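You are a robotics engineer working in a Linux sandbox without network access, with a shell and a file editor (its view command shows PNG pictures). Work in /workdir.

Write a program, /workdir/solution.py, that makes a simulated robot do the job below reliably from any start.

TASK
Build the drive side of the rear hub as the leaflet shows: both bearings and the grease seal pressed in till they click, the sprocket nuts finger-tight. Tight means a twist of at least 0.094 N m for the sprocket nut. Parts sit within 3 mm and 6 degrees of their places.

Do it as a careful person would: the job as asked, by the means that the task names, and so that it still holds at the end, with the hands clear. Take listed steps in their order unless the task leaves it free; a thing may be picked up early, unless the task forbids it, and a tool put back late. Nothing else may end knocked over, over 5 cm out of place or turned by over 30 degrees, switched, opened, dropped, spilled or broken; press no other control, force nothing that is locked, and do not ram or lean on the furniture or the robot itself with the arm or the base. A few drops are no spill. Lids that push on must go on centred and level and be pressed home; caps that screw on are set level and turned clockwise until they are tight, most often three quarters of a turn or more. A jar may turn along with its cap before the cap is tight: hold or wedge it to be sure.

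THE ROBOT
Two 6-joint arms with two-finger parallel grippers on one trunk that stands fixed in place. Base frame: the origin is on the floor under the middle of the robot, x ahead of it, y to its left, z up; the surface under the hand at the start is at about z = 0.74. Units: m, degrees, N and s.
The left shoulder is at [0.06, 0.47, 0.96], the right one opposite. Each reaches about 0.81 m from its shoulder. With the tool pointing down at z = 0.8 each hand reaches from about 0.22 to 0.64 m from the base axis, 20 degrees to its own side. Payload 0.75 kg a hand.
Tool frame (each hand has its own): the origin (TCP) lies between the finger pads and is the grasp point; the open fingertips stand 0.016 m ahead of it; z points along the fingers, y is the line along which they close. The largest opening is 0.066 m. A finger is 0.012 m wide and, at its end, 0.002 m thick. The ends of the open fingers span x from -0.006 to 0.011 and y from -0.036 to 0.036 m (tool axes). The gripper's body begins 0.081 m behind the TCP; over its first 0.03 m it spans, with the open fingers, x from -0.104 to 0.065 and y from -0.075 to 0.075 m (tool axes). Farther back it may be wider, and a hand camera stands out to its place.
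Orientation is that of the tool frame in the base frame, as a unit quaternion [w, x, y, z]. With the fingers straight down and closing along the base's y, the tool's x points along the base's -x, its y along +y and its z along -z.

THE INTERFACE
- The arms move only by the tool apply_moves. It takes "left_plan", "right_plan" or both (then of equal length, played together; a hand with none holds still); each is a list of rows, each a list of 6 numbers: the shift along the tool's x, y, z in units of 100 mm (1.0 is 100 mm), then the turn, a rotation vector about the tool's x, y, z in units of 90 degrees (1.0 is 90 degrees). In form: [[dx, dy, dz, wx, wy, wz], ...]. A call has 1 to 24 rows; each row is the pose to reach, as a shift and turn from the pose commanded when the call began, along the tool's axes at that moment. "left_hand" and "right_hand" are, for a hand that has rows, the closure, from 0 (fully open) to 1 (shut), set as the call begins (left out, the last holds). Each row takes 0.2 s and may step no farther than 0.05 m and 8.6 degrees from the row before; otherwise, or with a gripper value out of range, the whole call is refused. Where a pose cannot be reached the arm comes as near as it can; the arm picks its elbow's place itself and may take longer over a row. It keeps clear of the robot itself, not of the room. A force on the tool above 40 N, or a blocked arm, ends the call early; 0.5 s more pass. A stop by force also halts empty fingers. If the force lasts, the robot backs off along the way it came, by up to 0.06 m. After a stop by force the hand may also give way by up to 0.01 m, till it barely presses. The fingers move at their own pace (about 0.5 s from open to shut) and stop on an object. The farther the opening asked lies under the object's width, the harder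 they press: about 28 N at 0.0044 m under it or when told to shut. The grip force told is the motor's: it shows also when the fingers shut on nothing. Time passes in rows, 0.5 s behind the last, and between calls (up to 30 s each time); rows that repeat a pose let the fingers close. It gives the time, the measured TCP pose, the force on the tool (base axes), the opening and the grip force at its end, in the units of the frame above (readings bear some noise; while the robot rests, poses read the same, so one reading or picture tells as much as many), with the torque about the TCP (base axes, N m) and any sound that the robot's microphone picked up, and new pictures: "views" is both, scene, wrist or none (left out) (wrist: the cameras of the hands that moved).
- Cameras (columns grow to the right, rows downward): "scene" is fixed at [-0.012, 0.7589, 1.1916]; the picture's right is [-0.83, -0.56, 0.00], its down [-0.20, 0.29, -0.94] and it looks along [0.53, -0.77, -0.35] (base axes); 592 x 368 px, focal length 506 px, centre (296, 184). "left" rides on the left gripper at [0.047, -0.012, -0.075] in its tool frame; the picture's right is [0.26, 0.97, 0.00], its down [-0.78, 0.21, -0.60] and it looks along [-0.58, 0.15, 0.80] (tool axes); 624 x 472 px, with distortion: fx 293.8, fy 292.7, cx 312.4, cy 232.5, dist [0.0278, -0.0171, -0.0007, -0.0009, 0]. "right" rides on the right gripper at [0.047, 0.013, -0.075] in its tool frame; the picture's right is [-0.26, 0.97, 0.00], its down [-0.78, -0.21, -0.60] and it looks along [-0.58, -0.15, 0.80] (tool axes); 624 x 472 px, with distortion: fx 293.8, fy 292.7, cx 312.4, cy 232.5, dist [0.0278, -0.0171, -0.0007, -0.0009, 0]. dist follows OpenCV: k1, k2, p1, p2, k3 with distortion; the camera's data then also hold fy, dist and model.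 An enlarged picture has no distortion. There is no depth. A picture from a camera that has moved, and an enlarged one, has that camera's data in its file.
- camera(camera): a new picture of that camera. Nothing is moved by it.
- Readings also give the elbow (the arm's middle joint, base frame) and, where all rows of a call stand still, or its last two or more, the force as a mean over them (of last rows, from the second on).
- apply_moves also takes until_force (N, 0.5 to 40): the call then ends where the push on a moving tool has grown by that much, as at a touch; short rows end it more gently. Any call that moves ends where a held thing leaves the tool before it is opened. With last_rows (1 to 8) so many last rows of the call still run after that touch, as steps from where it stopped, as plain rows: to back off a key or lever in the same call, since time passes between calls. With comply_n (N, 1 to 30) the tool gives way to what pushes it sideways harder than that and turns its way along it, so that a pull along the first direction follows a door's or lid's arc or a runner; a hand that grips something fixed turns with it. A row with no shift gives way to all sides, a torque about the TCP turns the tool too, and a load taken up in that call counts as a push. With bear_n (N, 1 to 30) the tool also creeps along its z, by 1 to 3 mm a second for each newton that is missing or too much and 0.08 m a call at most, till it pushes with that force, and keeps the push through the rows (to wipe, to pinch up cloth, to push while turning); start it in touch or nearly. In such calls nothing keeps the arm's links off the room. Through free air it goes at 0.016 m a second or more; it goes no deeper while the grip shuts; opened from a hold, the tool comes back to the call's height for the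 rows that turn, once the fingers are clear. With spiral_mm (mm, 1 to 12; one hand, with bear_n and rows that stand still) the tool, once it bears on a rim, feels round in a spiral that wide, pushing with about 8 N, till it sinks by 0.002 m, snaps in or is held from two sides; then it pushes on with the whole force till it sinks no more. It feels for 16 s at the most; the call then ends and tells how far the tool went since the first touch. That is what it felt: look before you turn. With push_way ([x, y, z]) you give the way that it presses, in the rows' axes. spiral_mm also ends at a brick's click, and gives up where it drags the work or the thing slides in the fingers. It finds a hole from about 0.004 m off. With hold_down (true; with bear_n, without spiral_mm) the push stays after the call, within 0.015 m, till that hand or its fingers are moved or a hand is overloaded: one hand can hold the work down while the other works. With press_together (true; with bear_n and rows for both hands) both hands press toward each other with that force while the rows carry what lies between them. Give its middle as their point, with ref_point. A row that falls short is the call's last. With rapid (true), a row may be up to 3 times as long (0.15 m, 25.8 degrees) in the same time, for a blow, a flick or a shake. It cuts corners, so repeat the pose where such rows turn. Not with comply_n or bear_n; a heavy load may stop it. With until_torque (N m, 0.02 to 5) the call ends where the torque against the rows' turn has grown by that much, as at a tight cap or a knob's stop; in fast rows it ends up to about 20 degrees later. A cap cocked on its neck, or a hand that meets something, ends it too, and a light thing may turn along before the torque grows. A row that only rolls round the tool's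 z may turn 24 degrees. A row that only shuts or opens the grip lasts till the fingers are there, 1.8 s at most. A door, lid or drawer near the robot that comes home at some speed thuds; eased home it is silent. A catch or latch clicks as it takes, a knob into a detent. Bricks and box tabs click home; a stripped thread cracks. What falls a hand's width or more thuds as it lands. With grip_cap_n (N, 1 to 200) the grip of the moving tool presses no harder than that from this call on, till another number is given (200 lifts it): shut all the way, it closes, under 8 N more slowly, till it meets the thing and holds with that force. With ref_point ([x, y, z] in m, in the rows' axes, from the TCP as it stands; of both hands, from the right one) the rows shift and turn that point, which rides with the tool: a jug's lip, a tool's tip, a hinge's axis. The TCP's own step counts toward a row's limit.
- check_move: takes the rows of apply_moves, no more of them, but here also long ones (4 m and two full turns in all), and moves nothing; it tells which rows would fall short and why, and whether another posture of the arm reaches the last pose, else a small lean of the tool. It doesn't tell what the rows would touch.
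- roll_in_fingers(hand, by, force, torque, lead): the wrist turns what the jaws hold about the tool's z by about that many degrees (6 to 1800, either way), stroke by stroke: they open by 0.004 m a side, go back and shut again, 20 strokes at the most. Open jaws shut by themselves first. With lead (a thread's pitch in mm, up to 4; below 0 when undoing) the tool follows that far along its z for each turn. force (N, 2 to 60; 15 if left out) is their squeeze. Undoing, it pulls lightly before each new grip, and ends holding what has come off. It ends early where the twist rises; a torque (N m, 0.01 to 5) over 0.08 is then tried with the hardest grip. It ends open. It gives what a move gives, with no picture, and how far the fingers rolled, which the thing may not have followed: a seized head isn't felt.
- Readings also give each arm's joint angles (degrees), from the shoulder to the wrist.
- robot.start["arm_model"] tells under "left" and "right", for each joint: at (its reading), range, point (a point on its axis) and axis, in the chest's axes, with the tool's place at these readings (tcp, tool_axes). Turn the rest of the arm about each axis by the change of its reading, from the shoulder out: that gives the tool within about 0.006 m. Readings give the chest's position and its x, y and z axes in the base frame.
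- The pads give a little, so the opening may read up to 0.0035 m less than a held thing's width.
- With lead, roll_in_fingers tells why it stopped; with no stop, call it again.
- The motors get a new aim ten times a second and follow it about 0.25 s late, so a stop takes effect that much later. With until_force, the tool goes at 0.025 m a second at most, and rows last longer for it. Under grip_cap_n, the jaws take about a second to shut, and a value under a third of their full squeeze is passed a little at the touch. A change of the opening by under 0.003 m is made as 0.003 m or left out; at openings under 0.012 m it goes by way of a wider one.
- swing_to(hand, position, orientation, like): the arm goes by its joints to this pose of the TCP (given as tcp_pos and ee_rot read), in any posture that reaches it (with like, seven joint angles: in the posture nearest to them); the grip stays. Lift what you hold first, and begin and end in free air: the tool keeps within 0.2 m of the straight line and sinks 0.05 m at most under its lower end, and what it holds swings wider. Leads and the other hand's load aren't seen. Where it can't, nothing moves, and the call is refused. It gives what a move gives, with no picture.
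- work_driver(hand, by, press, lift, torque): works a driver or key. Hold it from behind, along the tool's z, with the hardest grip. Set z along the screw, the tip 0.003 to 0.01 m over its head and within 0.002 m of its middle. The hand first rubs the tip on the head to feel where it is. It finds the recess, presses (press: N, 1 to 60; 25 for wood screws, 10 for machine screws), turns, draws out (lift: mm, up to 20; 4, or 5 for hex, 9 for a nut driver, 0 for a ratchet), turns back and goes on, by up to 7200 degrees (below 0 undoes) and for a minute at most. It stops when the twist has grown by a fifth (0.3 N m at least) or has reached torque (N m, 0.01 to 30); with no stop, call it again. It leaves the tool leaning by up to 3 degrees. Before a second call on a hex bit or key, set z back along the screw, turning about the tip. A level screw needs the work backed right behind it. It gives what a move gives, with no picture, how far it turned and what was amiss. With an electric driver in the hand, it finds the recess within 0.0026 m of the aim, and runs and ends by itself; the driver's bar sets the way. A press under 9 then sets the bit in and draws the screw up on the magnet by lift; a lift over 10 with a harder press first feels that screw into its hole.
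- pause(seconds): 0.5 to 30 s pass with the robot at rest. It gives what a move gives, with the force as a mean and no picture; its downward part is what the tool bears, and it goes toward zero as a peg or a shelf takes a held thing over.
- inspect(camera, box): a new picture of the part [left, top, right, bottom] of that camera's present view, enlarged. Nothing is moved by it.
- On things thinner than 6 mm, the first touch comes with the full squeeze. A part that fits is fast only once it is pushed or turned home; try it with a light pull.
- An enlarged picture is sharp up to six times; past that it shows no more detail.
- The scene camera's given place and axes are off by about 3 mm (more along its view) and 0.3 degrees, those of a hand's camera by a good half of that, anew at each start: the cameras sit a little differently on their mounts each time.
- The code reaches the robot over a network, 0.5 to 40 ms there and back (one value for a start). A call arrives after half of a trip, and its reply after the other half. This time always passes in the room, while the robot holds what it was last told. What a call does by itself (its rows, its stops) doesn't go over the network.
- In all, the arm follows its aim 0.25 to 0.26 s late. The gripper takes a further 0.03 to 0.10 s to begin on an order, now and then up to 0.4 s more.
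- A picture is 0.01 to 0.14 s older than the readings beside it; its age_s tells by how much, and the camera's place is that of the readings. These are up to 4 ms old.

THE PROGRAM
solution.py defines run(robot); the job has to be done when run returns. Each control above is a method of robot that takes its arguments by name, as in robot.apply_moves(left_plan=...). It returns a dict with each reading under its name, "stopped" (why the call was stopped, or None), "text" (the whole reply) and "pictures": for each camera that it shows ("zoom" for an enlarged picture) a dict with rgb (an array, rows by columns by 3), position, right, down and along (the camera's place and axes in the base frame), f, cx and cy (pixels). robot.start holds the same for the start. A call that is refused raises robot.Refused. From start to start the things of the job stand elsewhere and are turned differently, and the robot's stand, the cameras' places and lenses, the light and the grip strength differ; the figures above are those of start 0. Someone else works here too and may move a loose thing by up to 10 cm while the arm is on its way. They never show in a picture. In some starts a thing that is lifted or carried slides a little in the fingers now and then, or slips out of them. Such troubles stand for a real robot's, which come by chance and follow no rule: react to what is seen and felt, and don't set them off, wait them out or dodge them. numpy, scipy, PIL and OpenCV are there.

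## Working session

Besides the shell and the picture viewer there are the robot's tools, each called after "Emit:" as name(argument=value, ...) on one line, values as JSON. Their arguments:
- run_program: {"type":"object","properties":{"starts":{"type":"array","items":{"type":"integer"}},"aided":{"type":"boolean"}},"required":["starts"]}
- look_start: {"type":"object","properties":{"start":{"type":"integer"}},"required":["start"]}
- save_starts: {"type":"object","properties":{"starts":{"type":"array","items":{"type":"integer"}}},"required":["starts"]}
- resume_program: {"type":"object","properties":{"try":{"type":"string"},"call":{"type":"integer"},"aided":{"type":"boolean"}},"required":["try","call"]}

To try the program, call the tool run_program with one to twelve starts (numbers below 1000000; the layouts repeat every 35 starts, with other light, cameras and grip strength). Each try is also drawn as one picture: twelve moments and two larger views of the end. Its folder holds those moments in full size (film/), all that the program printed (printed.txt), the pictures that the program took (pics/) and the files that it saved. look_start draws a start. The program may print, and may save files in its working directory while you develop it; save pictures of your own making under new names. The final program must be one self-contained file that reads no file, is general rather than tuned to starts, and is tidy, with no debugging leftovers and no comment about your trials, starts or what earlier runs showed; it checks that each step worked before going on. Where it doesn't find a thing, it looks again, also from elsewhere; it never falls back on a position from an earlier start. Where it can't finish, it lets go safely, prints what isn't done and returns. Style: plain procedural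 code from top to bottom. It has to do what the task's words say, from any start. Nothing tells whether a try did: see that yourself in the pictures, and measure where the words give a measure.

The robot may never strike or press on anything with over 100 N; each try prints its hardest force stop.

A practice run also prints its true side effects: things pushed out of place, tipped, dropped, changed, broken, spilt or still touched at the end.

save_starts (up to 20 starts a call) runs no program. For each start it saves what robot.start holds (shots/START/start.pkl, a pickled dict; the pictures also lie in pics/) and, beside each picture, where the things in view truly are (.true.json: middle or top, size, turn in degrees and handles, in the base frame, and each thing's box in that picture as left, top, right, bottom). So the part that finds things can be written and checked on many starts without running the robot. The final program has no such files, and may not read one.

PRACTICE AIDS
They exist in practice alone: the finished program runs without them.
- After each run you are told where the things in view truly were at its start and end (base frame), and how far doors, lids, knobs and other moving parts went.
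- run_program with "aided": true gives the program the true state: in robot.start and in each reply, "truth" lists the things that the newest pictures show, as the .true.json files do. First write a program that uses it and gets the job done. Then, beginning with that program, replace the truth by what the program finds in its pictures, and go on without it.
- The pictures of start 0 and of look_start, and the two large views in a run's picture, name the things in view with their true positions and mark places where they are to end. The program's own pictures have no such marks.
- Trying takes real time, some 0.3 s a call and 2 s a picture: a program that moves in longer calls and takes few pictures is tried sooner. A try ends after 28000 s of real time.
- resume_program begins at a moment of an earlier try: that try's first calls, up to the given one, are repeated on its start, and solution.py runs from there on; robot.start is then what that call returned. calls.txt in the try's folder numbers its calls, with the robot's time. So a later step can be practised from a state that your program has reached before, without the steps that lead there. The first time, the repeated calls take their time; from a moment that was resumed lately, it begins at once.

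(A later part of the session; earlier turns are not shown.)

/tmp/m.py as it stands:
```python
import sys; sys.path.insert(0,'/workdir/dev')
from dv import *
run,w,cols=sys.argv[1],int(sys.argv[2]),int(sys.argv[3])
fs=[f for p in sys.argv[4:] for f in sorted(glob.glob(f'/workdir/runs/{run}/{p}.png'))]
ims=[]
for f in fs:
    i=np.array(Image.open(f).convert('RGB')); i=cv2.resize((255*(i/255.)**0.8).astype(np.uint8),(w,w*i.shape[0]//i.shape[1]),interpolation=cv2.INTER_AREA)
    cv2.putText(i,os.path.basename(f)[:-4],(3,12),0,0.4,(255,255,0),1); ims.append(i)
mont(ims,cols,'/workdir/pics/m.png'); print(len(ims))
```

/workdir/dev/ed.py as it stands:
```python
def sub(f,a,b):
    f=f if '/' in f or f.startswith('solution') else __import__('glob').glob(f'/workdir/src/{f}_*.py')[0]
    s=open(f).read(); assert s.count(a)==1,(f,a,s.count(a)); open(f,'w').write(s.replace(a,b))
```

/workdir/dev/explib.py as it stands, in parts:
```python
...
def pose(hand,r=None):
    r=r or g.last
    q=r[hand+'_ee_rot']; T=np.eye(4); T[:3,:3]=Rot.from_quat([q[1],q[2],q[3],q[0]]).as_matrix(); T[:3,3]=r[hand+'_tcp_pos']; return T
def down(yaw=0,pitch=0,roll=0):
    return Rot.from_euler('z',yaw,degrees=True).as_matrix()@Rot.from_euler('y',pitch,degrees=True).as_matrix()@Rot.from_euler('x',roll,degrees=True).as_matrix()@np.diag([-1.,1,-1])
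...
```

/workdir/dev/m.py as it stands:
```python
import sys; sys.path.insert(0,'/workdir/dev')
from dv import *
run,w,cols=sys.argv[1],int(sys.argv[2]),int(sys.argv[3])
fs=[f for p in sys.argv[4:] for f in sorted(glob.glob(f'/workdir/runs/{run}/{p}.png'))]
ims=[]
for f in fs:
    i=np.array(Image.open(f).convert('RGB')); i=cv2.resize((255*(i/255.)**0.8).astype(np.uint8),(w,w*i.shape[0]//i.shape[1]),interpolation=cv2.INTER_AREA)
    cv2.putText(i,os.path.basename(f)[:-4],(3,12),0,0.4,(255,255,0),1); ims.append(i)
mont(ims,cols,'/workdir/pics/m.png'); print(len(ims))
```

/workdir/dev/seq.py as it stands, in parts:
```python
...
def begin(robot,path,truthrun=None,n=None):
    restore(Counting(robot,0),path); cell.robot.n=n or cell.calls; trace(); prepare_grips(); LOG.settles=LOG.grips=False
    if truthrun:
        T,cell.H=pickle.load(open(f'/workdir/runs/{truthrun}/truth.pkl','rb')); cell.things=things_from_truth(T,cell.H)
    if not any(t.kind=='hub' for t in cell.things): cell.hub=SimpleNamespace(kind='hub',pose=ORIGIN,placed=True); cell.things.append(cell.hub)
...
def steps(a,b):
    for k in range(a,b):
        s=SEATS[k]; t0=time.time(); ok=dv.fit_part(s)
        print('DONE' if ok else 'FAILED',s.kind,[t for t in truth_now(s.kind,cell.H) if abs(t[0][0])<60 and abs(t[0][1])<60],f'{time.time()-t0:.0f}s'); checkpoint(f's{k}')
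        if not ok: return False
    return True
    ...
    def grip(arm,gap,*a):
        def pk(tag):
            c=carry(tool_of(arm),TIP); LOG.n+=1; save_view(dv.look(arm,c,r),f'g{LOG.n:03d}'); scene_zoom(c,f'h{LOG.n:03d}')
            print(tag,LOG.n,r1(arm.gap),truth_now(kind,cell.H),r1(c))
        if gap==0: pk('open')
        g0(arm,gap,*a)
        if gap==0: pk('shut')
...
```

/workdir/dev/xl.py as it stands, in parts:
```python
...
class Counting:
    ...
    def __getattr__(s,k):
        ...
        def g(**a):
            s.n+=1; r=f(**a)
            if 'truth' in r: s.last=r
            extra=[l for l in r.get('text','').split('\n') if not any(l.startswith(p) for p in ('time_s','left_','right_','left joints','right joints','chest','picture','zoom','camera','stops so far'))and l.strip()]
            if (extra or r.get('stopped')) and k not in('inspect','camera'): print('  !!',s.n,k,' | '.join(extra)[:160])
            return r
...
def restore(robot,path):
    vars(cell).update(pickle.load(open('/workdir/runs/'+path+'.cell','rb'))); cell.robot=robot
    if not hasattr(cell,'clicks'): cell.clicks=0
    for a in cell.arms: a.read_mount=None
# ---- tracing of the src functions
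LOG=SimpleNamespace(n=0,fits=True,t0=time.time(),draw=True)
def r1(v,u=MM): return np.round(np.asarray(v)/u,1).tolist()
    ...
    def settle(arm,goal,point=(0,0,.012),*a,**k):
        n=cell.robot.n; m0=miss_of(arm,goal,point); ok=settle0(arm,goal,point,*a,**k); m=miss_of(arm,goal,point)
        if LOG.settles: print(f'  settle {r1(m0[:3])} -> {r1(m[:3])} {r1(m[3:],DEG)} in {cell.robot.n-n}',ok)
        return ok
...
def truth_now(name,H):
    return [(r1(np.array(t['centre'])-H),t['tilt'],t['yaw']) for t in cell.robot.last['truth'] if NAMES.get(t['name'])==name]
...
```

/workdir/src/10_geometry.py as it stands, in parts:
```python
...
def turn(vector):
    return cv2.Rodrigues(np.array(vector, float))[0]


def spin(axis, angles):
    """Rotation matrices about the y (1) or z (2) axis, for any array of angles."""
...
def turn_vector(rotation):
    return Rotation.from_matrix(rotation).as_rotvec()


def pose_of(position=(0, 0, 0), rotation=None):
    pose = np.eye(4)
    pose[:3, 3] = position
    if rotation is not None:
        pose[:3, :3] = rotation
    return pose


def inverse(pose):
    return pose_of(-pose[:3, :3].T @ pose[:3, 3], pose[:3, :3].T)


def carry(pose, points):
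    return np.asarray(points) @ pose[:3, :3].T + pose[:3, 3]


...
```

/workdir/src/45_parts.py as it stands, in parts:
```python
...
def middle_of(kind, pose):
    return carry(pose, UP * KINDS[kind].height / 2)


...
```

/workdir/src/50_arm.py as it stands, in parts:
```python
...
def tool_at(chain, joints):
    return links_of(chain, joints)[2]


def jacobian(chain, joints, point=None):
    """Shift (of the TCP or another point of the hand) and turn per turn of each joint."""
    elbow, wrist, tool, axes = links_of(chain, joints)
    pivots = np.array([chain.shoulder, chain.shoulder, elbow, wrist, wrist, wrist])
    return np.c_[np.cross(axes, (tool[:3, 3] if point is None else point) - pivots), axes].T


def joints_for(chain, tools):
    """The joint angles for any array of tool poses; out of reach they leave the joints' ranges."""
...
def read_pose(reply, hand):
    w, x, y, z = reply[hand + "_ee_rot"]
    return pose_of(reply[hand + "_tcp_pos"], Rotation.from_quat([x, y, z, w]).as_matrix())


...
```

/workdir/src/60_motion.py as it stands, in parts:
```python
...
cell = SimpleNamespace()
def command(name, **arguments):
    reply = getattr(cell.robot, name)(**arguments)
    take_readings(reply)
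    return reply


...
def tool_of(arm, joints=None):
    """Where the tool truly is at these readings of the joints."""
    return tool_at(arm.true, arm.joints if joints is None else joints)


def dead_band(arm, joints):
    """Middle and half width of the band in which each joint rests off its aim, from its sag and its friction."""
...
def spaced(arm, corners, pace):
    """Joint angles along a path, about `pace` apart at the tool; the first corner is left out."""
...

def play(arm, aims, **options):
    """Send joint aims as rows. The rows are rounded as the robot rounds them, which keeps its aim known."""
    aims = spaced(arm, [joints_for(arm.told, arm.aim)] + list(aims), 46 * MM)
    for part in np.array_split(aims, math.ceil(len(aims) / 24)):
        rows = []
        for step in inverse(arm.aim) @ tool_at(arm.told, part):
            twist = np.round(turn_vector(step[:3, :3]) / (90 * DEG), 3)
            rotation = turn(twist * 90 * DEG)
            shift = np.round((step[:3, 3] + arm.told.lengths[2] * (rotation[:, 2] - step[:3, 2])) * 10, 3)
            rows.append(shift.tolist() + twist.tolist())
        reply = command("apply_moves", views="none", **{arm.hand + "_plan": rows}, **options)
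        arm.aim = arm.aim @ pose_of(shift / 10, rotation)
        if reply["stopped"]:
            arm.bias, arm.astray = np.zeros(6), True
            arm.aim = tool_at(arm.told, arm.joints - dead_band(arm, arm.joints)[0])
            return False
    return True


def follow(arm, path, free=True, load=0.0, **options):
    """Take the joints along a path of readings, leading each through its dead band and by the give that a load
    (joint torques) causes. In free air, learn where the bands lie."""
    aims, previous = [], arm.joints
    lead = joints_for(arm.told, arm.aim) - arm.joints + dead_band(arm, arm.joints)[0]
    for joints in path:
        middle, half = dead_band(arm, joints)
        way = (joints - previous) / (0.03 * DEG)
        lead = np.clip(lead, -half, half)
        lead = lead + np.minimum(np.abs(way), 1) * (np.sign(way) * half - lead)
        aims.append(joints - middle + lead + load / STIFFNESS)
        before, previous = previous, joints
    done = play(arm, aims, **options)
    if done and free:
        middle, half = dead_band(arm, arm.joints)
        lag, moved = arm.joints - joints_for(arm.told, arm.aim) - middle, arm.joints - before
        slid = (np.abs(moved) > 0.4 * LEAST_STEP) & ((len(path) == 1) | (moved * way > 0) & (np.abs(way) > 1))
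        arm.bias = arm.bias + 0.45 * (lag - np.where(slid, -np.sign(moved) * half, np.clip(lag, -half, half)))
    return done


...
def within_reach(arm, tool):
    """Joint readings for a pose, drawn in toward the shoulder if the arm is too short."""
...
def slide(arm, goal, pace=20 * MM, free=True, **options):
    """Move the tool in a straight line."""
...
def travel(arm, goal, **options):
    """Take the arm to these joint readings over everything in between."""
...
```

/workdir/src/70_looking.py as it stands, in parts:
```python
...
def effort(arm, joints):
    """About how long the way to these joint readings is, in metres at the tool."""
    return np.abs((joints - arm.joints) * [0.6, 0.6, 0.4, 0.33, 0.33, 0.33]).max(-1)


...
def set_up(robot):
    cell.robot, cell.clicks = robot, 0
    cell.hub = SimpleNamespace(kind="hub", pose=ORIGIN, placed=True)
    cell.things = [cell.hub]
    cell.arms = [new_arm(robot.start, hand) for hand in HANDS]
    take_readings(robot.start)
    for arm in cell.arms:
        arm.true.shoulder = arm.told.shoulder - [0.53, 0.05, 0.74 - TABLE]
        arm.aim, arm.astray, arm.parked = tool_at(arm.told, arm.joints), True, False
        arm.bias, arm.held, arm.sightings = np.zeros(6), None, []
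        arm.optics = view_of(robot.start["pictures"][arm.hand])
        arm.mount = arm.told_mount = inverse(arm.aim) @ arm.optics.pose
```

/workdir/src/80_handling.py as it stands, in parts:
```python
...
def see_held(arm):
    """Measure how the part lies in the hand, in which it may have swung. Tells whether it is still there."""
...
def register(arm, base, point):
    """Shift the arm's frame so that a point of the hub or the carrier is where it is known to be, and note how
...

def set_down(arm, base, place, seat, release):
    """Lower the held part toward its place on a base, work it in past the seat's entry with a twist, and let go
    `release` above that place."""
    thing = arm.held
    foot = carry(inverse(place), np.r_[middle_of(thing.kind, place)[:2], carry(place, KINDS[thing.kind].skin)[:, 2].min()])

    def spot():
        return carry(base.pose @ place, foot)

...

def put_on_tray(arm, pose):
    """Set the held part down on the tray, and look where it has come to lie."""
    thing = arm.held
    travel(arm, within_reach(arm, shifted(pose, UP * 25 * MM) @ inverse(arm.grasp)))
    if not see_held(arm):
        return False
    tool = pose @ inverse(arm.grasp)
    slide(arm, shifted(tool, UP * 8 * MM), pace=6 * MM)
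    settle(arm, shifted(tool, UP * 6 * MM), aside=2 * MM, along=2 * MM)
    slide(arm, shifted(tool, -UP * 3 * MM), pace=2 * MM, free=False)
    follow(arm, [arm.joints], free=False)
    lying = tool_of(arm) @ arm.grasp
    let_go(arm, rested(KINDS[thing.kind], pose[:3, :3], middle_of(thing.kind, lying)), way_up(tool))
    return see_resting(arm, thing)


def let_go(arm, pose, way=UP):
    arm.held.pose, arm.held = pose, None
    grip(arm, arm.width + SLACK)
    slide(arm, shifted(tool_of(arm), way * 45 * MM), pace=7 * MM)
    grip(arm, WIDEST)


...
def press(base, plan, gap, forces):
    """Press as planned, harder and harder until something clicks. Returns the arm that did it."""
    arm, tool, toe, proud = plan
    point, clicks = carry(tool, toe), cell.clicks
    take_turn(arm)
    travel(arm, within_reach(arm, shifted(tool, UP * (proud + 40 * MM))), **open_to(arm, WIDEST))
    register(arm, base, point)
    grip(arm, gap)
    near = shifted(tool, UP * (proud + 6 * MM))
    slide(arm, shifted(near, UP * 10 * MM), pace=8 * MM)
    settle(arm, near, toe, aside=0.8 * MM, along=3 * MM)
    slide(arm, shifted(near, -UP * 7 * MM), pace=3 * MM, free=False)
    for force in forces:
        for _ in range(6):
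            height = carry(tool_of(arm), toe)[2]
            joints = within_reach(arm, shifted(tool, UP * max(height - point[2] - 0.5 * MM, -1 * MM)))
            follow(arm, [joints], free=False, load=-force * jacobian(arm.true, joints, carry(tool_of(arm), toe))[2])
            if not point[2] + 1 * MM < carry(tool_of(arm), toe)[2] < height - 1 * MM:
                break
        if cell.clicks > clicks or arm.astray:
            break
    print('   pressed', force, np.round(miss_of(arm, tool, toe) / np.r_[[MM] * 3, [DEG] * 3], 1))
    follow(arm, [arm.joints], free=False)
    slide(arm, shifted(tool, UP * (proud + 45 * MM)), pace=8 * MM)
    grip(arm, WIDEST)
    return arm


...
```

View /workdir/pics/m.png

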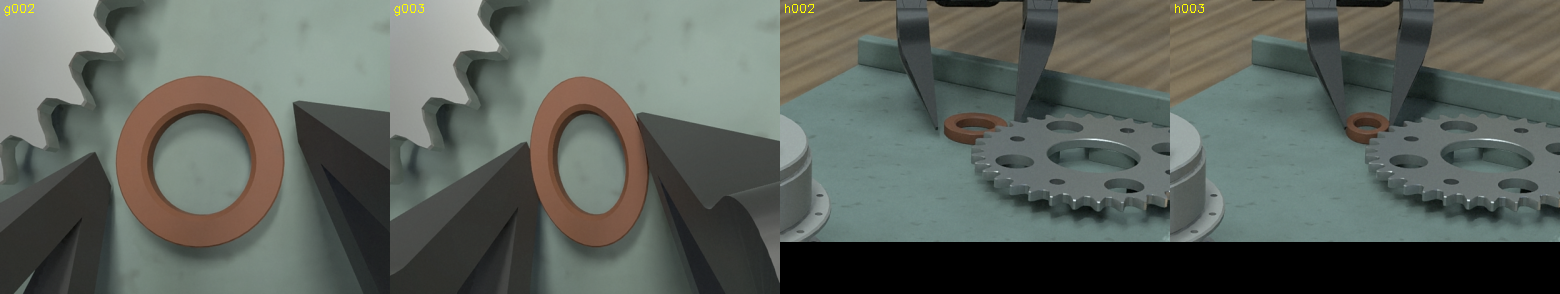

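```bash
cd /workdir; python3 - <<'E'
import sys; sys.path.insert(0,'dev')
from ed import sub
sub('80','''    grip(arm, 0, 9 if thing.kind == "O-ring" else 200)
''','''    grip(arm, *GENTLE_GRIPS.get(thing.kind, (0,)))
''')
sub('80','''def open_to(arm, gap):''','''GENTLE_GRIPS = {"O-ring": (0, 9), "seal": (37.2 * MM, 200)}


def open_to(arm, gap):''')
E
cat > solution.py <<'E'
import sys; sys.path.insert(0,'/workdir/dev')
from seq import *
def run(robot):
    begin(robot,'044_start0/s9')
    steps(10,13)
E
```

```text
(no output)
```

Emit:
resume_program(try="044_start0", call=426, aided=true)

```text
start 0: the program crashed; ended at 601 s after 10 calls; force stops 0; side effects: hub seal is still touched; picture: runs/046_start0/film.png
truly, at the start (base frame, m): distance tube middle [0.63, 0.356, 0.772], turned -63.0 degrees; sealing ring middle [0.6, 0.3, 0.765], turned -90.0 degrees; cush rubber middle [0.46, 0.147, 0.759], turned 121.0 degrees; cush rubber middle [0.473, 0.337, 0.759], turned -98.0 degrees; cush rubber middle [0.503, 0.24, 0.759], turned 101.0 degrees; cush rubber middle [0.393, 0.245, 0.759], turned 92.0 degrees; flanged sleeve middle [0.356, 0.146, 0.756], turned -144.0 degrees; sprocket carrier middle [0.575, -0.185, 0.769], turned -90.0 degrees; axle collar middle [0.346, 0.085, 0.759], turned 138.0 degrees; rear sprocket middle [0.423, -0.27, 0.762], turned -90.0 degrees; hub bearing middle [0.643, 0.251, 0.755], turned 49.0 degrees; carrier bearing middle [0.657, -0.305, 0.753], turned -119.0 degrees; grease seal middle [0.517, -0.301, 0.753], turned 2.0 degrees; sprocket nut middle [0.404, 0.067, 0.754], turned -90.0 degrees; sprocket nut middle [0.351, -0.093, 0.754], turned -132.0 degrees; sprocket nut middle [0.561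, 0.16, 0.754], turned -86.0 degrees
truly, at the end (base frame, m): sprocket carrier middle [0.53, 0.0, 0.837], turned 0.0 degrees; axle collar middle [0.346, 0.085, 0.759], turned 138.0 degrees; rear sprocket middle [0.423, -0.27, 0.762], turned -90.0 degrees; grease seal middle [0.514, -0.301, 0.756], turned 3.0 degrees; sprocket nut middle [0.404, 0.067, 0.754], turned -90.0 degrees; sprocket nut middle [0.351, -0.093, 0.754], turned -132.0 degrees; sprocket nut middle [0.561, 0.16, 0.754], turned -86.0 degrees; sprocket nut middle [0.577, 0.124, 0.754], turned 99.0 degrees; rear hub middle [0.53, 0.0, 0.813], turned -90.0 degrees; hub job board middle [0.495, 0.0, 0.754], turned -90.0 degrees; bearing driver middle [0.39, 0.3, 0.78], turned -90.0 degrees
== seal right [ -0.  -0. 101.] cost 0.5 1.5 tilt 33 roll 0 rise 6
  !! 435 apply_moves stopped in row 1 (right hand): the held thing left the tool; the commanded pose is now the measured one
Traceback (most recent call last):
  File "solution.py", line 5, in run
    steps(10,13)
    ~~~~~^^^^^^^
  File "/workdir/dev/seq.py", line 13, in steps
    s=SEATS[k]; t0=time.time(); ok=dv.fit_part(s)
                                   ~~~~~~~~~~~^^^
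  File "/workdir/src/90_job.py", line 81, in fit_part
    done, loose = move_part(thing, seat, moves[0]), [thing]
                  ~~~~~~~~~^^^^^^^^^^^^^^^^^^^^^^^
  File "/workdir/src/90_job.py", line 69, in move_part
    assert pick_up(arm, thing, number)
           ~~~~~~~^^^^^^^^^^^^^^^^^^^^
AssertionError
```

```bash
cd /workdir; cat runs/046_start0/fits.txt | head -3; tail -11 runs/046_start0/calls.txt | tr '\n' ';';  python3 dev/m.py 046_start0 620 2 f002 'film/11*'
```

```text
  f001 see_resting seal share 0.98 n336 d [0.9, 0.1, 0.9] [-0.2, 0.3, -0.0]
  f002 see_held seal share 0.48 n301 d [-0.4, 1.1, -1.7] [4.2, -3.8, -0.5]
  f003 see_held seal share 0.49 n301 d [0.4, -0.5, -1.6] [-4.3, -8.7, -0.2]
426 588.9 s inspect;427 592.9 s apply_moves;428 592.9 s inspect;429 594.5 s apply_moves;430 595.4 s apply_moves;431 596.5 s apply_moves;432 597.2 s apply_moves;433 597.9 s apply_moves;434 599.6 s apply_moves;435 600.9 s apply_moves;436 600.9 s inspect;2
```

View /workdir/pics/m.png

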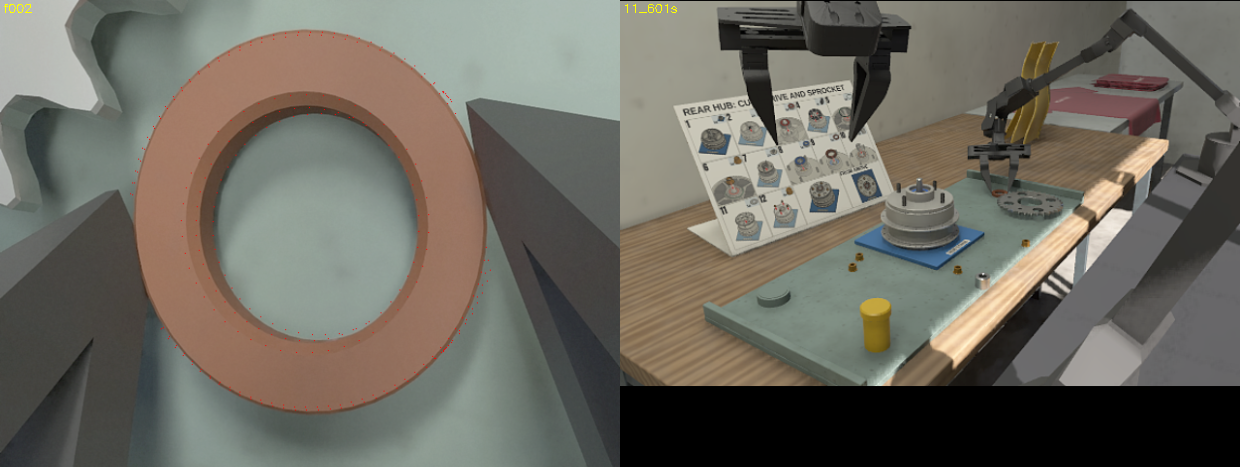

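```bash
cd /workdir; python3 - <<'E'
import sys; sys.path.insert(0,'dev')
from ed import sub
sub('80','"seal": (37.2 * MM, 200)}','"seal": (35.5 * MM, 200)}')
sub('80','''    pinch, best = TIP - UP * 4 * MM, None
''','''    pinch, best, squash = TIP - UP * 4 * MM, None, np.eye(4)
    if arm.held.kind == "seal":
        squash[:3, :3] -= (1 - arm.gap / arm.width) * np.outer(arm.grasp[1, :3], arm.grasp[1, :3])
''')
sub('80','found = fit([view], kind.solids, pose, firm, search=view.focal[0] * 0.035, reaches=(12, 7, 4, 3))','found = fit([view], kind.solids, pose @ squash, firm, search=view.focal[0] * 0.035, reaches=(12, 7, 4, 3))')
sub('80','arm.grasp = inverse(view.tool) @ best.pose\n','arm.grasp = inverse(view.tool) @ best.pose @ np.linalg.inv(squash)\n')
sub('80','if not width - 5 * MM < arm.gap','if not width - 6 * MM < arm.gap')
E
```

```text
(no output)
```

Emit:
resume_program(try="044_start0", call=426, aided=true)

```text
start 0: the program crashed; ended at 668 s after 65 calls; force stops 0; side effects: hub seal is still touched; picture: runs/047_start0/film.png
truly, at the start (base frame, m): distance tube middle [0.63, 0.356, 0.772], turned -63.0 degrees; sealing ring middle [0.6, 0.3, 0.765], turned -90.0 degrees; cush rubber middle [0.46, 0.147, 0.759], turned 121.0 degrees; cush rubber middle [0.473, 0.337, 0.759], turned -98.0 degrees; cush rubber middle [0.503, 0.24, 0.759], turned 101.0 degrees; cush rubber middle [0.393, 0.245, 0.759], turned 92.0 degrees; flanged sleeve middle [0.356, 0.146, 0.756], turned -144.0 degrees; sprocket carrier middle [0.575, -0.185, 0.769], turned -90.0 degrees; axle collar middle [0.346, 0.085, 0.759], turned 138.0 degrees; rear sprocket middle [0.423, -0.27, 0.762], turned -90.0 degrees; hub bearing middle [0.643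, 0.251, 0.755], turned 49.0 degrees; carrier bearing middle [0.657, -0.305, 0.753], turned -119.0 degrees; grease seal middle [0.517, -0.301, 0.753], turned 2.0 degrees; sprocket nut middle [0.404, 0.067, 0.754], turned -90.0 degrees; sprocket nut middle [0.351, -0.093, 0.754], turned -132.0 degrees; sprocket nut middle [0.561, 0.16, 0.754], turned -86.0 degrees
truly, at the end (base frame, m): flanged sleeve middle [0.53, 0.001, 0.841], turned 160.0 degrees; sprocket carrier middle [0.53, 0.001, 0.837], turned 1.0 degrees; axle collar middle [0.346, 0.085, 0.759], turned 138.0 degrees; rear sprocket middle [0.423, -0.27, 0.762], turned -90.0 degrees; hub bearing middle [0.53, 0.0, 0.828], turned 33.0 degrees; carrier bearing middle [0.53, 0.001, 0.844], turned -25.0 degrees; grease seal middle [0.53, 0.001, 0.866], turned -52.0 degrees; sprocket nut middle [0.404, 0.067, 0.754], turned -90.0 degrees; sprocket nut middle [0.351, -0.093, 0.754], turned -132.0 degrees; sprocket nut middle [0.561, 0.16, 0.754], turned -86.0 degrees; sprocket nut middle [0.577, 0.124, 0.754], turned 99.0 degrees; rear hub middle [0.53, 0.0, 0.813], turned -90.0 degrees; hub job board middle [0.495, 0.0, 0.754], turned -90.0 degrees; leaflet middle [0.853, 0.016, 0.873], turned -99.0 degrees; bearing driver middle [0.39, 0.3, 0.78], turned -90.0 degrees
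== seal right [ -0.  -0. 101.] cost 0.5 1.5 tilt 33 roll 0 rise 6
  !! 435 apply_moves stopped in row 1 (right hand): the held thing left the tool; the commanded pose is now the measured one
   in [1.3 1.  0.4] 1.7
   in [2.2 0.7 0.2] 1.7
   in [1.3 0.9 0.6] 1.7
   in [ 0.6 -0.8  0.2] 1.7
   in [1.2 0.4 0.3] 1.7
Traceback (most recent call last):
  File "solution.py", line 5, in run
    steps(10,13)
    ~~~~~^^^^^^^
  File "/workdir/dev/seq.py", line 13, in steps
    s=SEATS[k]; t0=time.time(); ok=dv.fit_part(s)
                                   ~~~~~~~~~~~^^^
  File "/workdir/src/90_job.py", line 81, in fit_part
    done, loose = move_part(thing, seat, moves[0]), [thing]
                  ~~~~~~~~~^^^^^^^^^^^^^^^^^^^^^^^
  File "/workdir/src/90_job.py", line 73, in move_part
    assert set_down(arm, base, inverse(base.pose) @ goal, seat, there.rise[side, after, number] - 1.5 * MM)
           ~~~~~~~~^^^^^^^^^^^^^^^^^^^^^^^^^^^^^^^^^^^^^^^^^^^^^^^^^^^^^^^^^^^^^^^^^^^^^^^^^^^^^^^^^^^^^^^^
AssertionError
```

```bash
cd /workdir; cut -c1-100 runs/047_start0/fits.txt | head -24;  python3 dev/m.py 047_start0 500 3 f002 f004 f006 f008 f009 f011
```

```text
  f001 see_resting seal share 0.98 n335 d [0.9, 0.0, 0.9] [-0.2, 0.4, -0.0]
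  f002 see_held seal share 0.95 n293 d [-0.1, 0.4, 0.4] [-1.0, 0.7, -2.2]
  f003 register carrier share 0.90 n373 d [0.2, 0.1, -1.7] [-0.0, 0.0, 0.2]
  f004 see_held seal share 0.96 n295 d [-0.0, -0.1, -0.0] [0.1, 0.1, -2.4]
  f005 register carrier share 0.89 n463 d [-0.3, 0.1, 0.6] [0.0, 0.1, 0.2]
  f006 see_held seal share 0.87 n297 d [-0.1, -0.1, 0.7] [1.4, 0.7, -0.1]
  f007 register carrier share 0.89 n466 d [0.4, 1.0, 0.4] [0.0, 0.1, -0.0]
  f008 see_held seal share 0.85 n297 d [-0.0, 0.0, -0.1] [0.3, 0.4, -0.2]
  f009 see_held seal share 0.79 n297 d [0.1, 0.0, 0.3] [2.7, -2.2, 0.4]
  f010 register carrier share 0.90 n469 d [0.5, 0.0, -0.5] [0.0, 0.1, 0.3]
  f011 see_held seal share 0.83 n297 d [0.0, 0.0, -0.0] [0.2, -0.2, -0.0]
  f012 see_held seal share 0.84 n296 d [0.0, 0.1, 0.2] [3.1, -1.5, 0.3]
  f013 register carrier share 0.90 n471 d [-0.1, -0.1, 0.1] [0.0, 0.1, 0.0]
  f014 see_held seal share 0.83 n296 d [-0.0, 0.0, -0.1] [0.5, 0.1, 0.5]
  f015 see_held seal share 0.79 n297 d [-0.1, -0.2, -0.2] [-1.1, 0.8, -0.2]
  f016 register carrier share 0.90 n457 d [-0.0, 0.1, 0.2] [-0.0, 0.0, 0.5]
  f017 see_held seal share 0.81 n299 d [0.0, 0.0, 0.2] [-0.1, -0.4, 0.3]
  f018 see_held seal share 0.82 n299 d [-0.0, 0.1, -0.0] [1.7, -0.5, 0.7]
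6
```

View /workdir/pics/m.png

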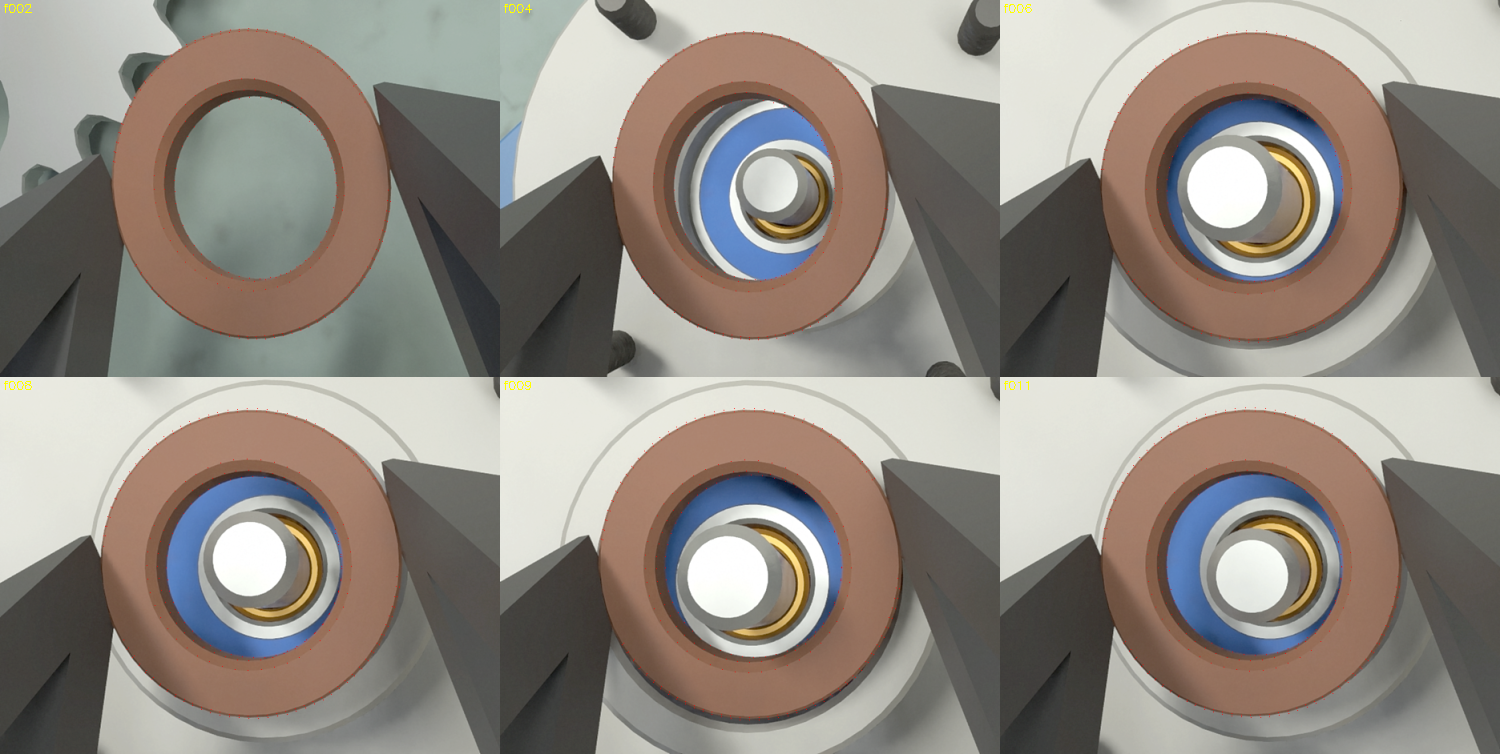

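```bash
cd /workdir; python3 - <<'E'
import sys; sys.path.insert(0,'dev')
from ed import sub
s=open('src/60_motion.py').read()
a,b=s.index('def play('),s.index('def follow(')
s=s[:a]+'''def play(arm, aims, **options):
    """Send joint aims as rows, rounded as the robot rounds them, which keeps its aim known. Tells whether they all
    ran. A warning that the held part is gone doesn't end the move, as a soft part also sets it off."""
    aims, warnings = list(aims), 0
    while aims:
        aims = spaced(arm, [joints_for(arm.told, arm.aim)] + aims, 46 * MM)
        part, aims, rows = np.array(aims[:24]), aims[24:], []
        for step in inverse(arm.aim) @ tool_at(arm.told, part):
            twist = np.round(turn_vector(step[:3, :3]) / (90 * DEG), 3)
            rotation = turn(twist * 90 * DEG)
            shift = np.round((step[:3, 3] + arm.told.lengths[2] * (rotation[:, 2] - step[:3, 2])) * 10, 3)
            rows.append(shift.tolist() + twist.tolist())
        reply = command("apply_moves", views="none", **{arm.hand + "_plan": rows}, **options)
        arm.aim = arm.aim @ pose_of(shift / 10, rotation)
        if reply["stopped"]:
            arm.aim, arm.astray, warnings = read_pose(reply, arm.hand), True, warnings + 1
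            if "left the tool" not in reply["stopped"] or warnings > 3:
                return False
            cell.mishaps.append(carry(tool_of(arm), TIP))
            aims = list(part[effort(arm, part + dead_band(arm, arm.joints)[0]).argmin():]) + aims
    return True


'''+s[b:]
open('src/60_motion.py','w').write(s)
sub('70','cell.robot, cell.clicks = robot, 0','cell.robot, cell.clicks, cell.mishaps = robot, 0, []')
sub('dev/xl.py',"    if not hasattr(cell,'clicks'): cell.clicks=0\n","    if not hasattr(cell,'clicks'): cell.clicks=0\n    if not hasattr(cell,'mishaps'): cell.mishaps=[]\n")
sub('dev/xl.py',"' | '.join(extra)[:160])","r.get('stopped') or ' | '.join(extra)[:160])")
s=open('src/80_handling.py').read()
a,b=s.index('def set_down('),s.index('def put_on_tray(')
s=s[:a]+'''def bearing_load(arm, point, force):
    """The joint torques that press a point of the hand straight down."""
    return -force * jacobian(arm.true, arm.joints, carry(tool_of(arm), point))[2]


def set_down(arm, base, place, seat, release):
    """Lower the held part toward its place on a base, work it in past the seat's entry with a twist, and let go
    `release` above that place."""
    thing = arm.held
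    foot = carry(inverse(place), np.r_[middle_of(thing.kind, place)[:2], carry(place, KINDS[thing.kind].skin)[:, 2].min()])

    def spot():
        return carry(base.pose @ place, foot)

    def tool_for(rise, twist=0.0):
        at = spot() + UP * rise + lead
        return pose_of(at, spin(2, twist)) @ pose_of(-spot()) @ base.pose @ place @ inverse(arm.grasp)

    def off_now():
        return carry(tool_of(arm) @ arm.grasp, foot) - spot()

    def hover(rise, aside, along):
        settle(arm, tool_for(rise), carry(arm.grasp, foot), aside, along)

    def work_down(rise, rows, force):
        rises = np.linspace(off_now()[2], rise, rows + 1)[1:]
        twists = seat.twist * np.sin(np.arange(1, rows + 1) * 60 * DEG)
        follow(arm, [within_reach(arm, tool_for(*row)) for row in zip(rises, twists)], free=False,
               load=bearing_load(arm, carry(arm.grasp, foot), force))

    over, entry, lead = seat.over - spot()[2], seat.entry - spot()[2], np.zeros(3)
    depth = min(entry - release, 6 * MM)
    travel(arm, within_reach(arm, tool_for(over + 16 * MM)))
    hover(max(off_now()[2], over + 8 * MM), 1.5 * MM, 4 * MM)
    for attempt in range(10):
        register(arm, base, spot() + UP * entry)
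        if not see_held(arm):
            return False
        if off_now()[2] > entry + 20 * MM:
            hover(over + 6 * MM, 1 * MM, 3 * MM)
            slide(arm, tool_for(entry + 8 * MM), pace=5 * MM)
            register(arm, base, spot() + UP * entry)
        hover(entry + 2.3 * MM, 0.5 * MM, 1.3 * MM)
        slide(arm, tool_for(entry - 1.2 * MM), pace=1.5 * MM, free=False)
        landed = off_now()
        lead = 0.7 * lead - 0.4 * landed * [1, 1, 0] if attempt % 2 else lead
        for force in (1.0, 2.5):
            if off_now()[2] > entry - 0.7 * depth:
                work_down(max(min(off_now()[2], entry) - 1 * MM, entry - depth), 12, force)
        see_held(arm)
        print('   in', np.round((landed - UP * entry) / MM, 1), np.round((off_now() - UP * entry) / MM, 1), round(depth / MM, 1))
        if off_now()[2] < entry - 0.6 * depth:
            break
        slide(arm, tool_for(entry + 6 * MM), pace=4 * MM, free=False)
    else:
        return False
    lead = np.zeros(3)
    for force in (0.0, 2.0):
        if off_now()[2] > release + 3 * MM:
            work_down(release + 1 * MM, 6 * math.ceil((off_now()[2] - release) / (14 * MM)), force)
    print('   rise', round(off_now()[2] / MM, 1), round(release / MM, 1))
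    let_go(arm, base.pose @ place)
    return True


'''+s[b:]
s=s.replace("load=-force * jacobian(arm.true, joints, carry(tool_of(arm), toe))[2])","load=bearing_load(arm, toe, force))")
s=s.replace("if cell.clicks > clicks or arm.astray:","if cell.clicks > clicks or not went:").replace("            follow(arm, [joints], free=False, load=bearing_load(arm, toe, force))\n            if not point","            went = follow(arm, [joints], free=False, load=bearing_load(arm, toe, force))\n            if not went or not point")
open('src/80_handling.py','w').write(s)
E
```

```text
(no output)
```

Emit:
resume_program(try="044_start0", call=426, aided=true)

```text
start 0: the program crashed; ended at 600 s after 9 calls; force stops 0; side effects: none; picture: runs/048_start0/film.png
truly, at the start (base frame, m): distance tube middle [0.63, 0.356, 0.772], turned -63.0 degrees; sealing ring middle [0.6, 0.3, 0.765], turned -90.0 degrees; cush rubber middle [0.46, 0.147, 0.759], turned 121.0 degrees; cush rubber middle [0.473, 0.337, 0.759], turned -98.0 degrees; cush rubber middle [0.503, 0.24, 0.759], turned 101.0 degrees; cush rubber middle [0.393, 0.245, 0.759], turned 92.0 degrees; flanged sleeve middle [0.356, 0.146, 0.756], turned -144.0 degrees; sprocket carrier middle [0.575, -0.185, 0.769], turned -90.0 degrees; axle collar middle [0.346, 0.085, 0.759], turned 138.0 degrees; rear sprocket middle [0.423, -0.27, 0.762], turned -90.0 degrees; hub bearing middle [0.643, 0.251, 0.755], turned 49.0 degrees; carrier bearing middle [0.657, -0.305, 0.753], turned -119.0 degrees; grease seal middle [0.517, -0.301, 0.753], turned 2.0 degrees; sprocket nut middle [0.404, 0.067, 0.754], turned -90.0 degrees; sprocket nut middle [0.351, -0.093, 0.754], turned -132.0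 degrees; sprocket nut middle [0.561, 0.16, 0.754], turned -86.0 degrees
truly, at the end (base frame, m): sprocket carrier middle [0.53, 0.0, 0.837], turned 0.0 degrees; axle collar middle [0.346, 0.085, 0.759], turned 138.0 degrees; rear sprocket middle [0.423, -0.27, 0.762], turned -90.0 degrees; grease seal middle [0.518, -0.299, 0.753], turned 3.0 degrees; sprocket nut middle [0.404, 0.067, 0.754], turned -90.0 degrees; sprocket nut middle [0.351, -0.093, 0.754], turned -132.0 degrees; sprocket nut middle [0.561, 0.16, 0.754], turned -86.0 degrees; sprocket nut middle [0.577, 0.124, 0.754], turned 99.0 degrees; rear hub middle [0.53, 0.0, 0.813], turned -90.0 degrees; hub job board middle [0.495, 0.0, 0.754], turned -90.0 degrees; bearing driver middle [0.39, 0.3, 0.78], turned -90.0 degrees
== seal right [ -0.  -0. 101.] cost 0.5 1.5 tilt 33 roll 0 rise 6
  !! 433 apply_moves stopped in row 1 (right hand): the held thing left the tool; the commanded pose is now the measured one
Traceback (most recent call last):
  File "solution.py", line 5, in run
    steps(10,13)
    ~~~~~^^^^^^^
  File "/workdir/dev/seq.py", line 13, in steps
    s=SEATS[k]; t0=time.time(); ok=dv.fit_part(s)
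                                   ~~~~~~~~~~~^^^
  File "/workdir/src/90_job.py", line 81, in fit_part
    done, loose = move_part(thing, seat, moves[0]), [thing]
                  ~~~~~~~~~^^^^^^^^^^^^^^^^^^^^^^^
  File "/workdir/src/90_job.py", line 69, in move_part
    assert pick_up(arm, thing, number)
           ~~~~~~~^^^^^^^^^^^^^^^^^^^^
AssertionError
```

```bash
cd /workdir; cat > solution.py <<'E'
import sys; sys.path.insert(0,'/workdir/dev')
from seq import *
def run(robot):
    begin(robot,'044_start0/s9')
    g0=dv.grip
    def grip(arm,gap,*a):
        if abs(gap-.0355)>1e-5: return g0(arm,gap,*a)
        def st(tag):
            r=command('apply_moves',views='none',**{arm.hand+'_plan':[[0]*6]}); print(tag,r1(arm.gap),r[arm.hand+'_gripper_force'],truth_now('seal',cell.H),r1(carry(tool_of(arm),TIP)))
        for gap,cap in ((.0375,200),(.0355,200),(.032,200),(0,4),(0,8),(0,14),(0,200)):
            r=command('apply_moves',views='none',grip_cap_n=cap,**{arm.hand+'_plan':[[0]*6]},**open_to(arm,gap)); print('--',gap,cap,r1(arm.gap),r[arm.hand+'_gripper_force'],r['time_s'])
            st('a'); st('b'); g0(arm,.048)
        raise SystemExit
    dv.grip=grip
    steps(10,11)
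E
```

```text
(no output)
```

Emit:
resume_program(try="044_start0", call=426, aided=true)

```text
start 0: the program ran to its end; ended at 624 s after 34 calls; force stops 0; side effects: none; picture: runs/049_start0/film.png
truly, at the start (base frame, m): distance tube middle [0.63, 0.356, 0.772], turned -63.0 degrees; sealing ring middle [0.6, 0.3, 0.765], turned -90.0 degrees; cush rubber middle [0.46, 0.147, 0.759], turned 121.0 degrees; cush rubber middle [0.473, 0.337, 0.759], turned -98.0 degrees; cush rubber middle [0.503, 0.24, 0.759], turned 101.0 degrees; cush rubber middle [0.393, 0.245, 0.759], turned 92.0 degrees; flanged sleeve middle [0.356, 0.146, 0.756], turned -144.0 degrees; sprocket carrier middle [0.575, -0.185, 0.769], turned -90.0 degrees; axle collar middle [0.346, 0.085, 0.759], turned 138.0 degrees; rear sprocket middle [0.423, -0.27, 0.762], turned -90.0 degrees; hub bearing middle [0.643, 0.251, 0.755], turned 49.0 degrees; carrier bearing middle [0.657, -0.305, 0.753], turned -119.0 degrees; grease seal middle [0.517, -0.301, 0.753], turned 2.0 degrees; sprocket nut middle [0.404, 0.067, 0.754], turned -90.0 degrees; sprocket nut middle [0.351, -0.093, 0.754], turned -132.0 degrees; sprocket nut middle [0.561, 0.16, 0.754], turned -86.0 degrees
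truly, at the end (base frame, m): sprocket carrier middle [0.53, 0.0, 0.837], turned 0.0 degrees; axle collar middle [0.346, 0.085, 0.759], turned 138.0 degrees; rear sprocket middle [0.423, -0.27, 0.762], turned -90.0 degrees; grease seal middle [0.518, -0.301, 0.753], turned 2.0 degrees; sprocket nut middle [0.404, 0.067, 0.754], turned -90.0 degrees; sprocket nut middle [0.351, -0.093, 0.754], turned -132.0 degrees; sprocket nut middle [0.561, 0.16, 0.754], turned -86.0 degrees; sprocket nut middle [0.577, 0.124, 0.754], turned 99.0 degrees; rear hub middle [0.53, 0.0, 0.813], turned -90.0 degrees; hub job board middle [0.495, 0.0, 0.754], turned -90.0 degrees; bearing driver middle [0.39, 0.3, 0.78], turned -90.0 degrees
== seal right [ -0.  -0. 101.] cost 0.5 1.5 tilt 33 roll 0 rise 6
  !! 433 apply_moves stopped in row 1 (right hand): the held thing left the tool; the commanded pose is now the measured one
-- 0.0375 200 38.4 1.5 598.8
a 37.2 2.3 [([-12.0, -300.0, 4.0], 0, 2.0)] [-13.2, -297.5, 6.0]
b 37.2 2.2 [([-12.0, -300.0, 4.0], 0, 2.0)] [-13.1, -297.5, 6.1]
  !! 437 apply_moves stopped in row 1 (right hand): the held thing left the tool; the commanded pose is now the measured one
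-- 0.0355 200 36.3 3.2 603.0
a 36.3 3.8 [([-12.0, -300.0, 4.0], 0, 3.0)] [-12.9, -297.7, 6.0]
b 36.3 3.5 [([-12.0, -300.0, 4.0], 0, 3.0)] [-12.8, -297.7, 6.0]
  !! 441 apply_moves stopped in row 1 (right hand): the held thing left the tool; the commanded pose is now the measured one
-- 0.032 200 31.3 1.9 606.6
a 32.9 8.2 [([-12.0, -301.0, 4.0], 0, 3.0)] [-12.8, -298.3, 6.1]
b 32.9 7.6 [([-12.0, -301.0, 4.0], 0, 3.0)] [-12.8, -298.3, 6.1]
-- 0 4 36.9 2.9 610.9
a 36.9 2.1 [([-12.0, -301.0, 4.0], 0, 3.0)] [-13.0, -298.7, 5.9]
b 36.9 2.9 [([-12.0, -301.0, 4.0], 0, 3.0)] [-13.0, -298.7, 5.9]
-- 0 8 36.6 4.1 614.3
a 34.7 6.8 [([-12.0, -301.0, 4.0], 0, 3.0)] [-12.7, -298.6, 5.9]
b 34.7 6.6 [([-12.0, -301.0, 4.0], 0, 3.0)] [-12.7, -298.6, 5.9]
-- 0 14 33.5 9.5 617.8
a 31.0 11.7 [([-12.0, -301.0, 4.0], 0, 3.0)] [-12.5, -298.9, 5.7]
b 30.4 12.8 [([-12.0, -301.0, 4.0], 0, 2.0)] [-12.4, -298.9, 5.8]
-- 0 200 26.4 25.3 621.4
a 26.4 25.0 [([-12.0, -301.0, 4.0], 0, 2.0)] [-12.5, -299.1, 5.3]
b 26.4 24.4 [([-12.0, -301.0, 4.0], 0, 2.0)] [-12.5, -299.1, 5.3]
```

```bash
cd /workdir; python3 - <<'E'
import sys; sys.path.insert(0,'dev')
from ed import sub
sub('80','GENTLE_GRIPS = {"O-ring": (0, 9), "seal": (35.5 * MM, 200)}\n\n\n','')
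sub('80','grip(arm, *GENTLE_GRIPS.get(thing.kind, (0,)))','grip(arm, 0, {"O-ring": 9, "seal": 7}.get(thing.kind, 200))')
sub('60','''    command("apply_moves", views="none", grip_cap_n=force, **options)
''','''    for _ in range(1 if force == 200 else 3):
        command("apply_moves", views="none", grip_cap_n=force, **options)
''')
sub('60','''    options = {arm.hand + "_plan": [[0] * 6], arm.hand + "_hand": float(np.clip(1 - gap / WIDEST, 0, 1))}
''','''    """Set the opening. With a capped force the jaws are slow, and get more time."""
    options = {arm.hand + "_plan": [[0] * 6], **open_to(arm, gap)}
''')
sub('80','''def open_to(arm, gap):
    return {arm.hand + "_hand": float(np.clip(1 - gap / WIDEST, 0, 1))}


''','')
sub('60','def grip(arm, gap, force=200):','''def open_to(arm, gap):
    return {arm.hand + "_hand": float(np.clip(1 - gap / WIDEST, 0, 1))}


def grip(arm, gap, force=200):''')
sub('60','''        arm.wrench = np.r_[reply[arm.hand + "_wrist_force"], reply[arm.hand + "_wrist_torque"]]
''','''        arm.wrench = np.r_[reply[arm.hand + "_wrist_force"], reply[arm.hand + "_wrist_torque"]]
        if reply["stopped"] and arm.hand in reply["stopped"]:
            arm.aim, arm.astray = read_pose(reply, arm.hand), True
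''')
sub('60','''        reply = command("apply_moves", views="none", **{arm.hand + "_plan": rows}, **options)
        arm.aim = arm.aim @ pose_of(shift / 10, rotation)
        if reply["stopped"]:
            arm.aim, arm.astray, warnings = read_pose(reply, arm.hand), True, warnings + 1
''','''        arm.aim = arm.aim @ pose_of(shift / 10, rotation)
        reply = command("apply_moves", views="none", **{arm.hand + "_plan": rows}, **options)
        if reply["stopped"]:
            warnings += 1
''')
E
cat > solution.py <<'E'
import sys; sys.path.insert(0,'/workdir/dev')
from seq import *
def run(robot):
    begin(robot,'044_start0/s9')
    steps(10,13)
E
```

```text
(no output)
```

Emit:
resume_program(try="044_start0", call=426, aided=true)

```text
start 0: the program crashed; ended at 728 s after 118 calls; force stops 0; side effects: hub seal is still touched; picture: runs/050_start0/film.png
truly, at the start (base frame, m): distance tube middle [0.63, 0.356, 0.772], turned -63.0 degrees; sealing ring middle [0.6, 0.3, 0.765], turned -90.0 degrees; cush rubber middle [0.46, 0.147, 0.759], turned 121.0 degrees; cush rubber middle [0.473, 0.337, 0.759], turned -98.0 degrees; cush rubber middle [0.503, 0.24, 0.759], turned 101.0 degrees; cush rubber middle [0.393, 0.245, 0.759], turned 92.0 degrees; flanged sleeve middle [0.356, 0.146, 0.756], turned -144.0 degrees; sprocket carrier middle [0.575, -0.185, 0.769], turned -90.0 degrees; axle collar middle [0.346, 0.085, 0.759], turned 138.0 degrees; rear sprocket middle [0.423, -0.27, 0.762], turned -90.0 degrees; hub bearing middle [0.643, 0.251, 0.755], turned 49.0 degrees; carrier bearing middle [0.657, -0.305, 0.753], turned -119.0 degrees; grease seal middle [0.517, -0.301, 0.753], turned 2.0 degrees; sprocket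 nut middle [0.404, 0.067, 0.754], turned -90.0 degrees; sprocket nut middle [0.351, -0.093, 0.754], turned -132.0 degrees; sprocket nut middle [0.561, 0.16, 0.754], turned -86.0 degrees
truly, at the end (base frame, m): flanged sleeve middle [0.53, 0.0, 0.841], turned 160.0 degrees; sprocket carrier middle [0.529, 0.0, 0.837], turned 1.0 degrees; axle collar middle [0.346, 0.085, 0.759], turned 138.0 degrees; rear sprocket middle [0.423, -0.27, 0.762], turned -90.0 degrees; hub bearing middle [0.53, 0.0, 0.828], turned 33.0 degrees; carrier bearing middle [0.53, 0.0, 0.844], turned -26.0 degrees; grease seal middle [0.529, -0.001, 0.864], turned -46.0 degrees; sprocket nut middle [0.404, 0.067, 0.754], turned -90.0 degrees; sprocket nut middle [0.351, -0.093, 0.754], turned -132.0 degrees; sprocket nut middle [0.561, 0.16, 0.754], turned -86.0 degrees; sprocket nut middle [0.577, 0.124, 0.754], turned 99.0 degrees; rear hub middle [0.53, 0.0, 0.813], turned -90.0 degrees; hub job board middle [0.495, 0.0, 0.754], turned -90.0 degrees; leaflet middle [0.853, 0.016, 0.873], turned -99.0 degrees; bearing driver middle [0.39, 0.3, 0.78], turned -90.0 degrees
== seal right [ -0.  -0. 101.] cost 0.5 1.5 tilt 33 roll 0 rise 6
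   in [0.8 1.3 0.9] [ 1.4 -2.2  0.5] 1.7
   in [-0.3 -0.1  0.6] [-0.3  0.3  0.6] 1.7
   in [0.2 0.  0.9] [-0.2  0.3  0.9] 1.7
   in [1.1 0.5 0.8] [ 0.6 -0.8  0.5] 1.7
   in [-0.3 -0.2  0.9] [ 0.7 -2.5  0.9] 1.7
   in [-0.3 -0.6  0.9] [ 0.5 -1.7  0.9] 1.7
   in [-0.7  0.4  1.1] [-0.5  0.4  1. ] 1.7
   in [-0.   0.2  0.6] [ 0.  -0.   0.8] 1.7
   in [0.5 0.4 1. ] [0.2 0.9 0.8] 1.7
   in [1.5 0.9 0.8] [0.1 0.3 0.6] 1.7
Traceback (most recent call last):
  File "solution.py", line 5, in run
    steps(10,13)
    ~~~~~^^^^^^^
  File "/workdir/dev/seq.py", line 13, in steps
    s=SEATS[k]; t0=time.time(); ok=dv.fit_part(s)
                                   ~~~~~~~~~~~^^^
  File "/workdir/src/90_job.py", line 81, in fit_part
    done, loose = move_part(thing, seat, moves[0]), [thing]
                  ~~~~~~~~~^^^^^^^^^^^^^^^^^^^^^^^
  File "/workdir/src/90_job.py", line 73, in move_part
    assert set_down(arm, base, inverse(base.pose) @ goal, seat, there.rise[side, after, number] - 1.5 * MM)
           ~~~~~~~~^^^^^^^^^^^^^^^^^^^^^^^^^^^^^^^^^^^^^^^^^^^^^^^^^^^^^^^^^^^^^^^^^^^^^^^^^^^^^^^^^^^^^^^^
AssertionError
```

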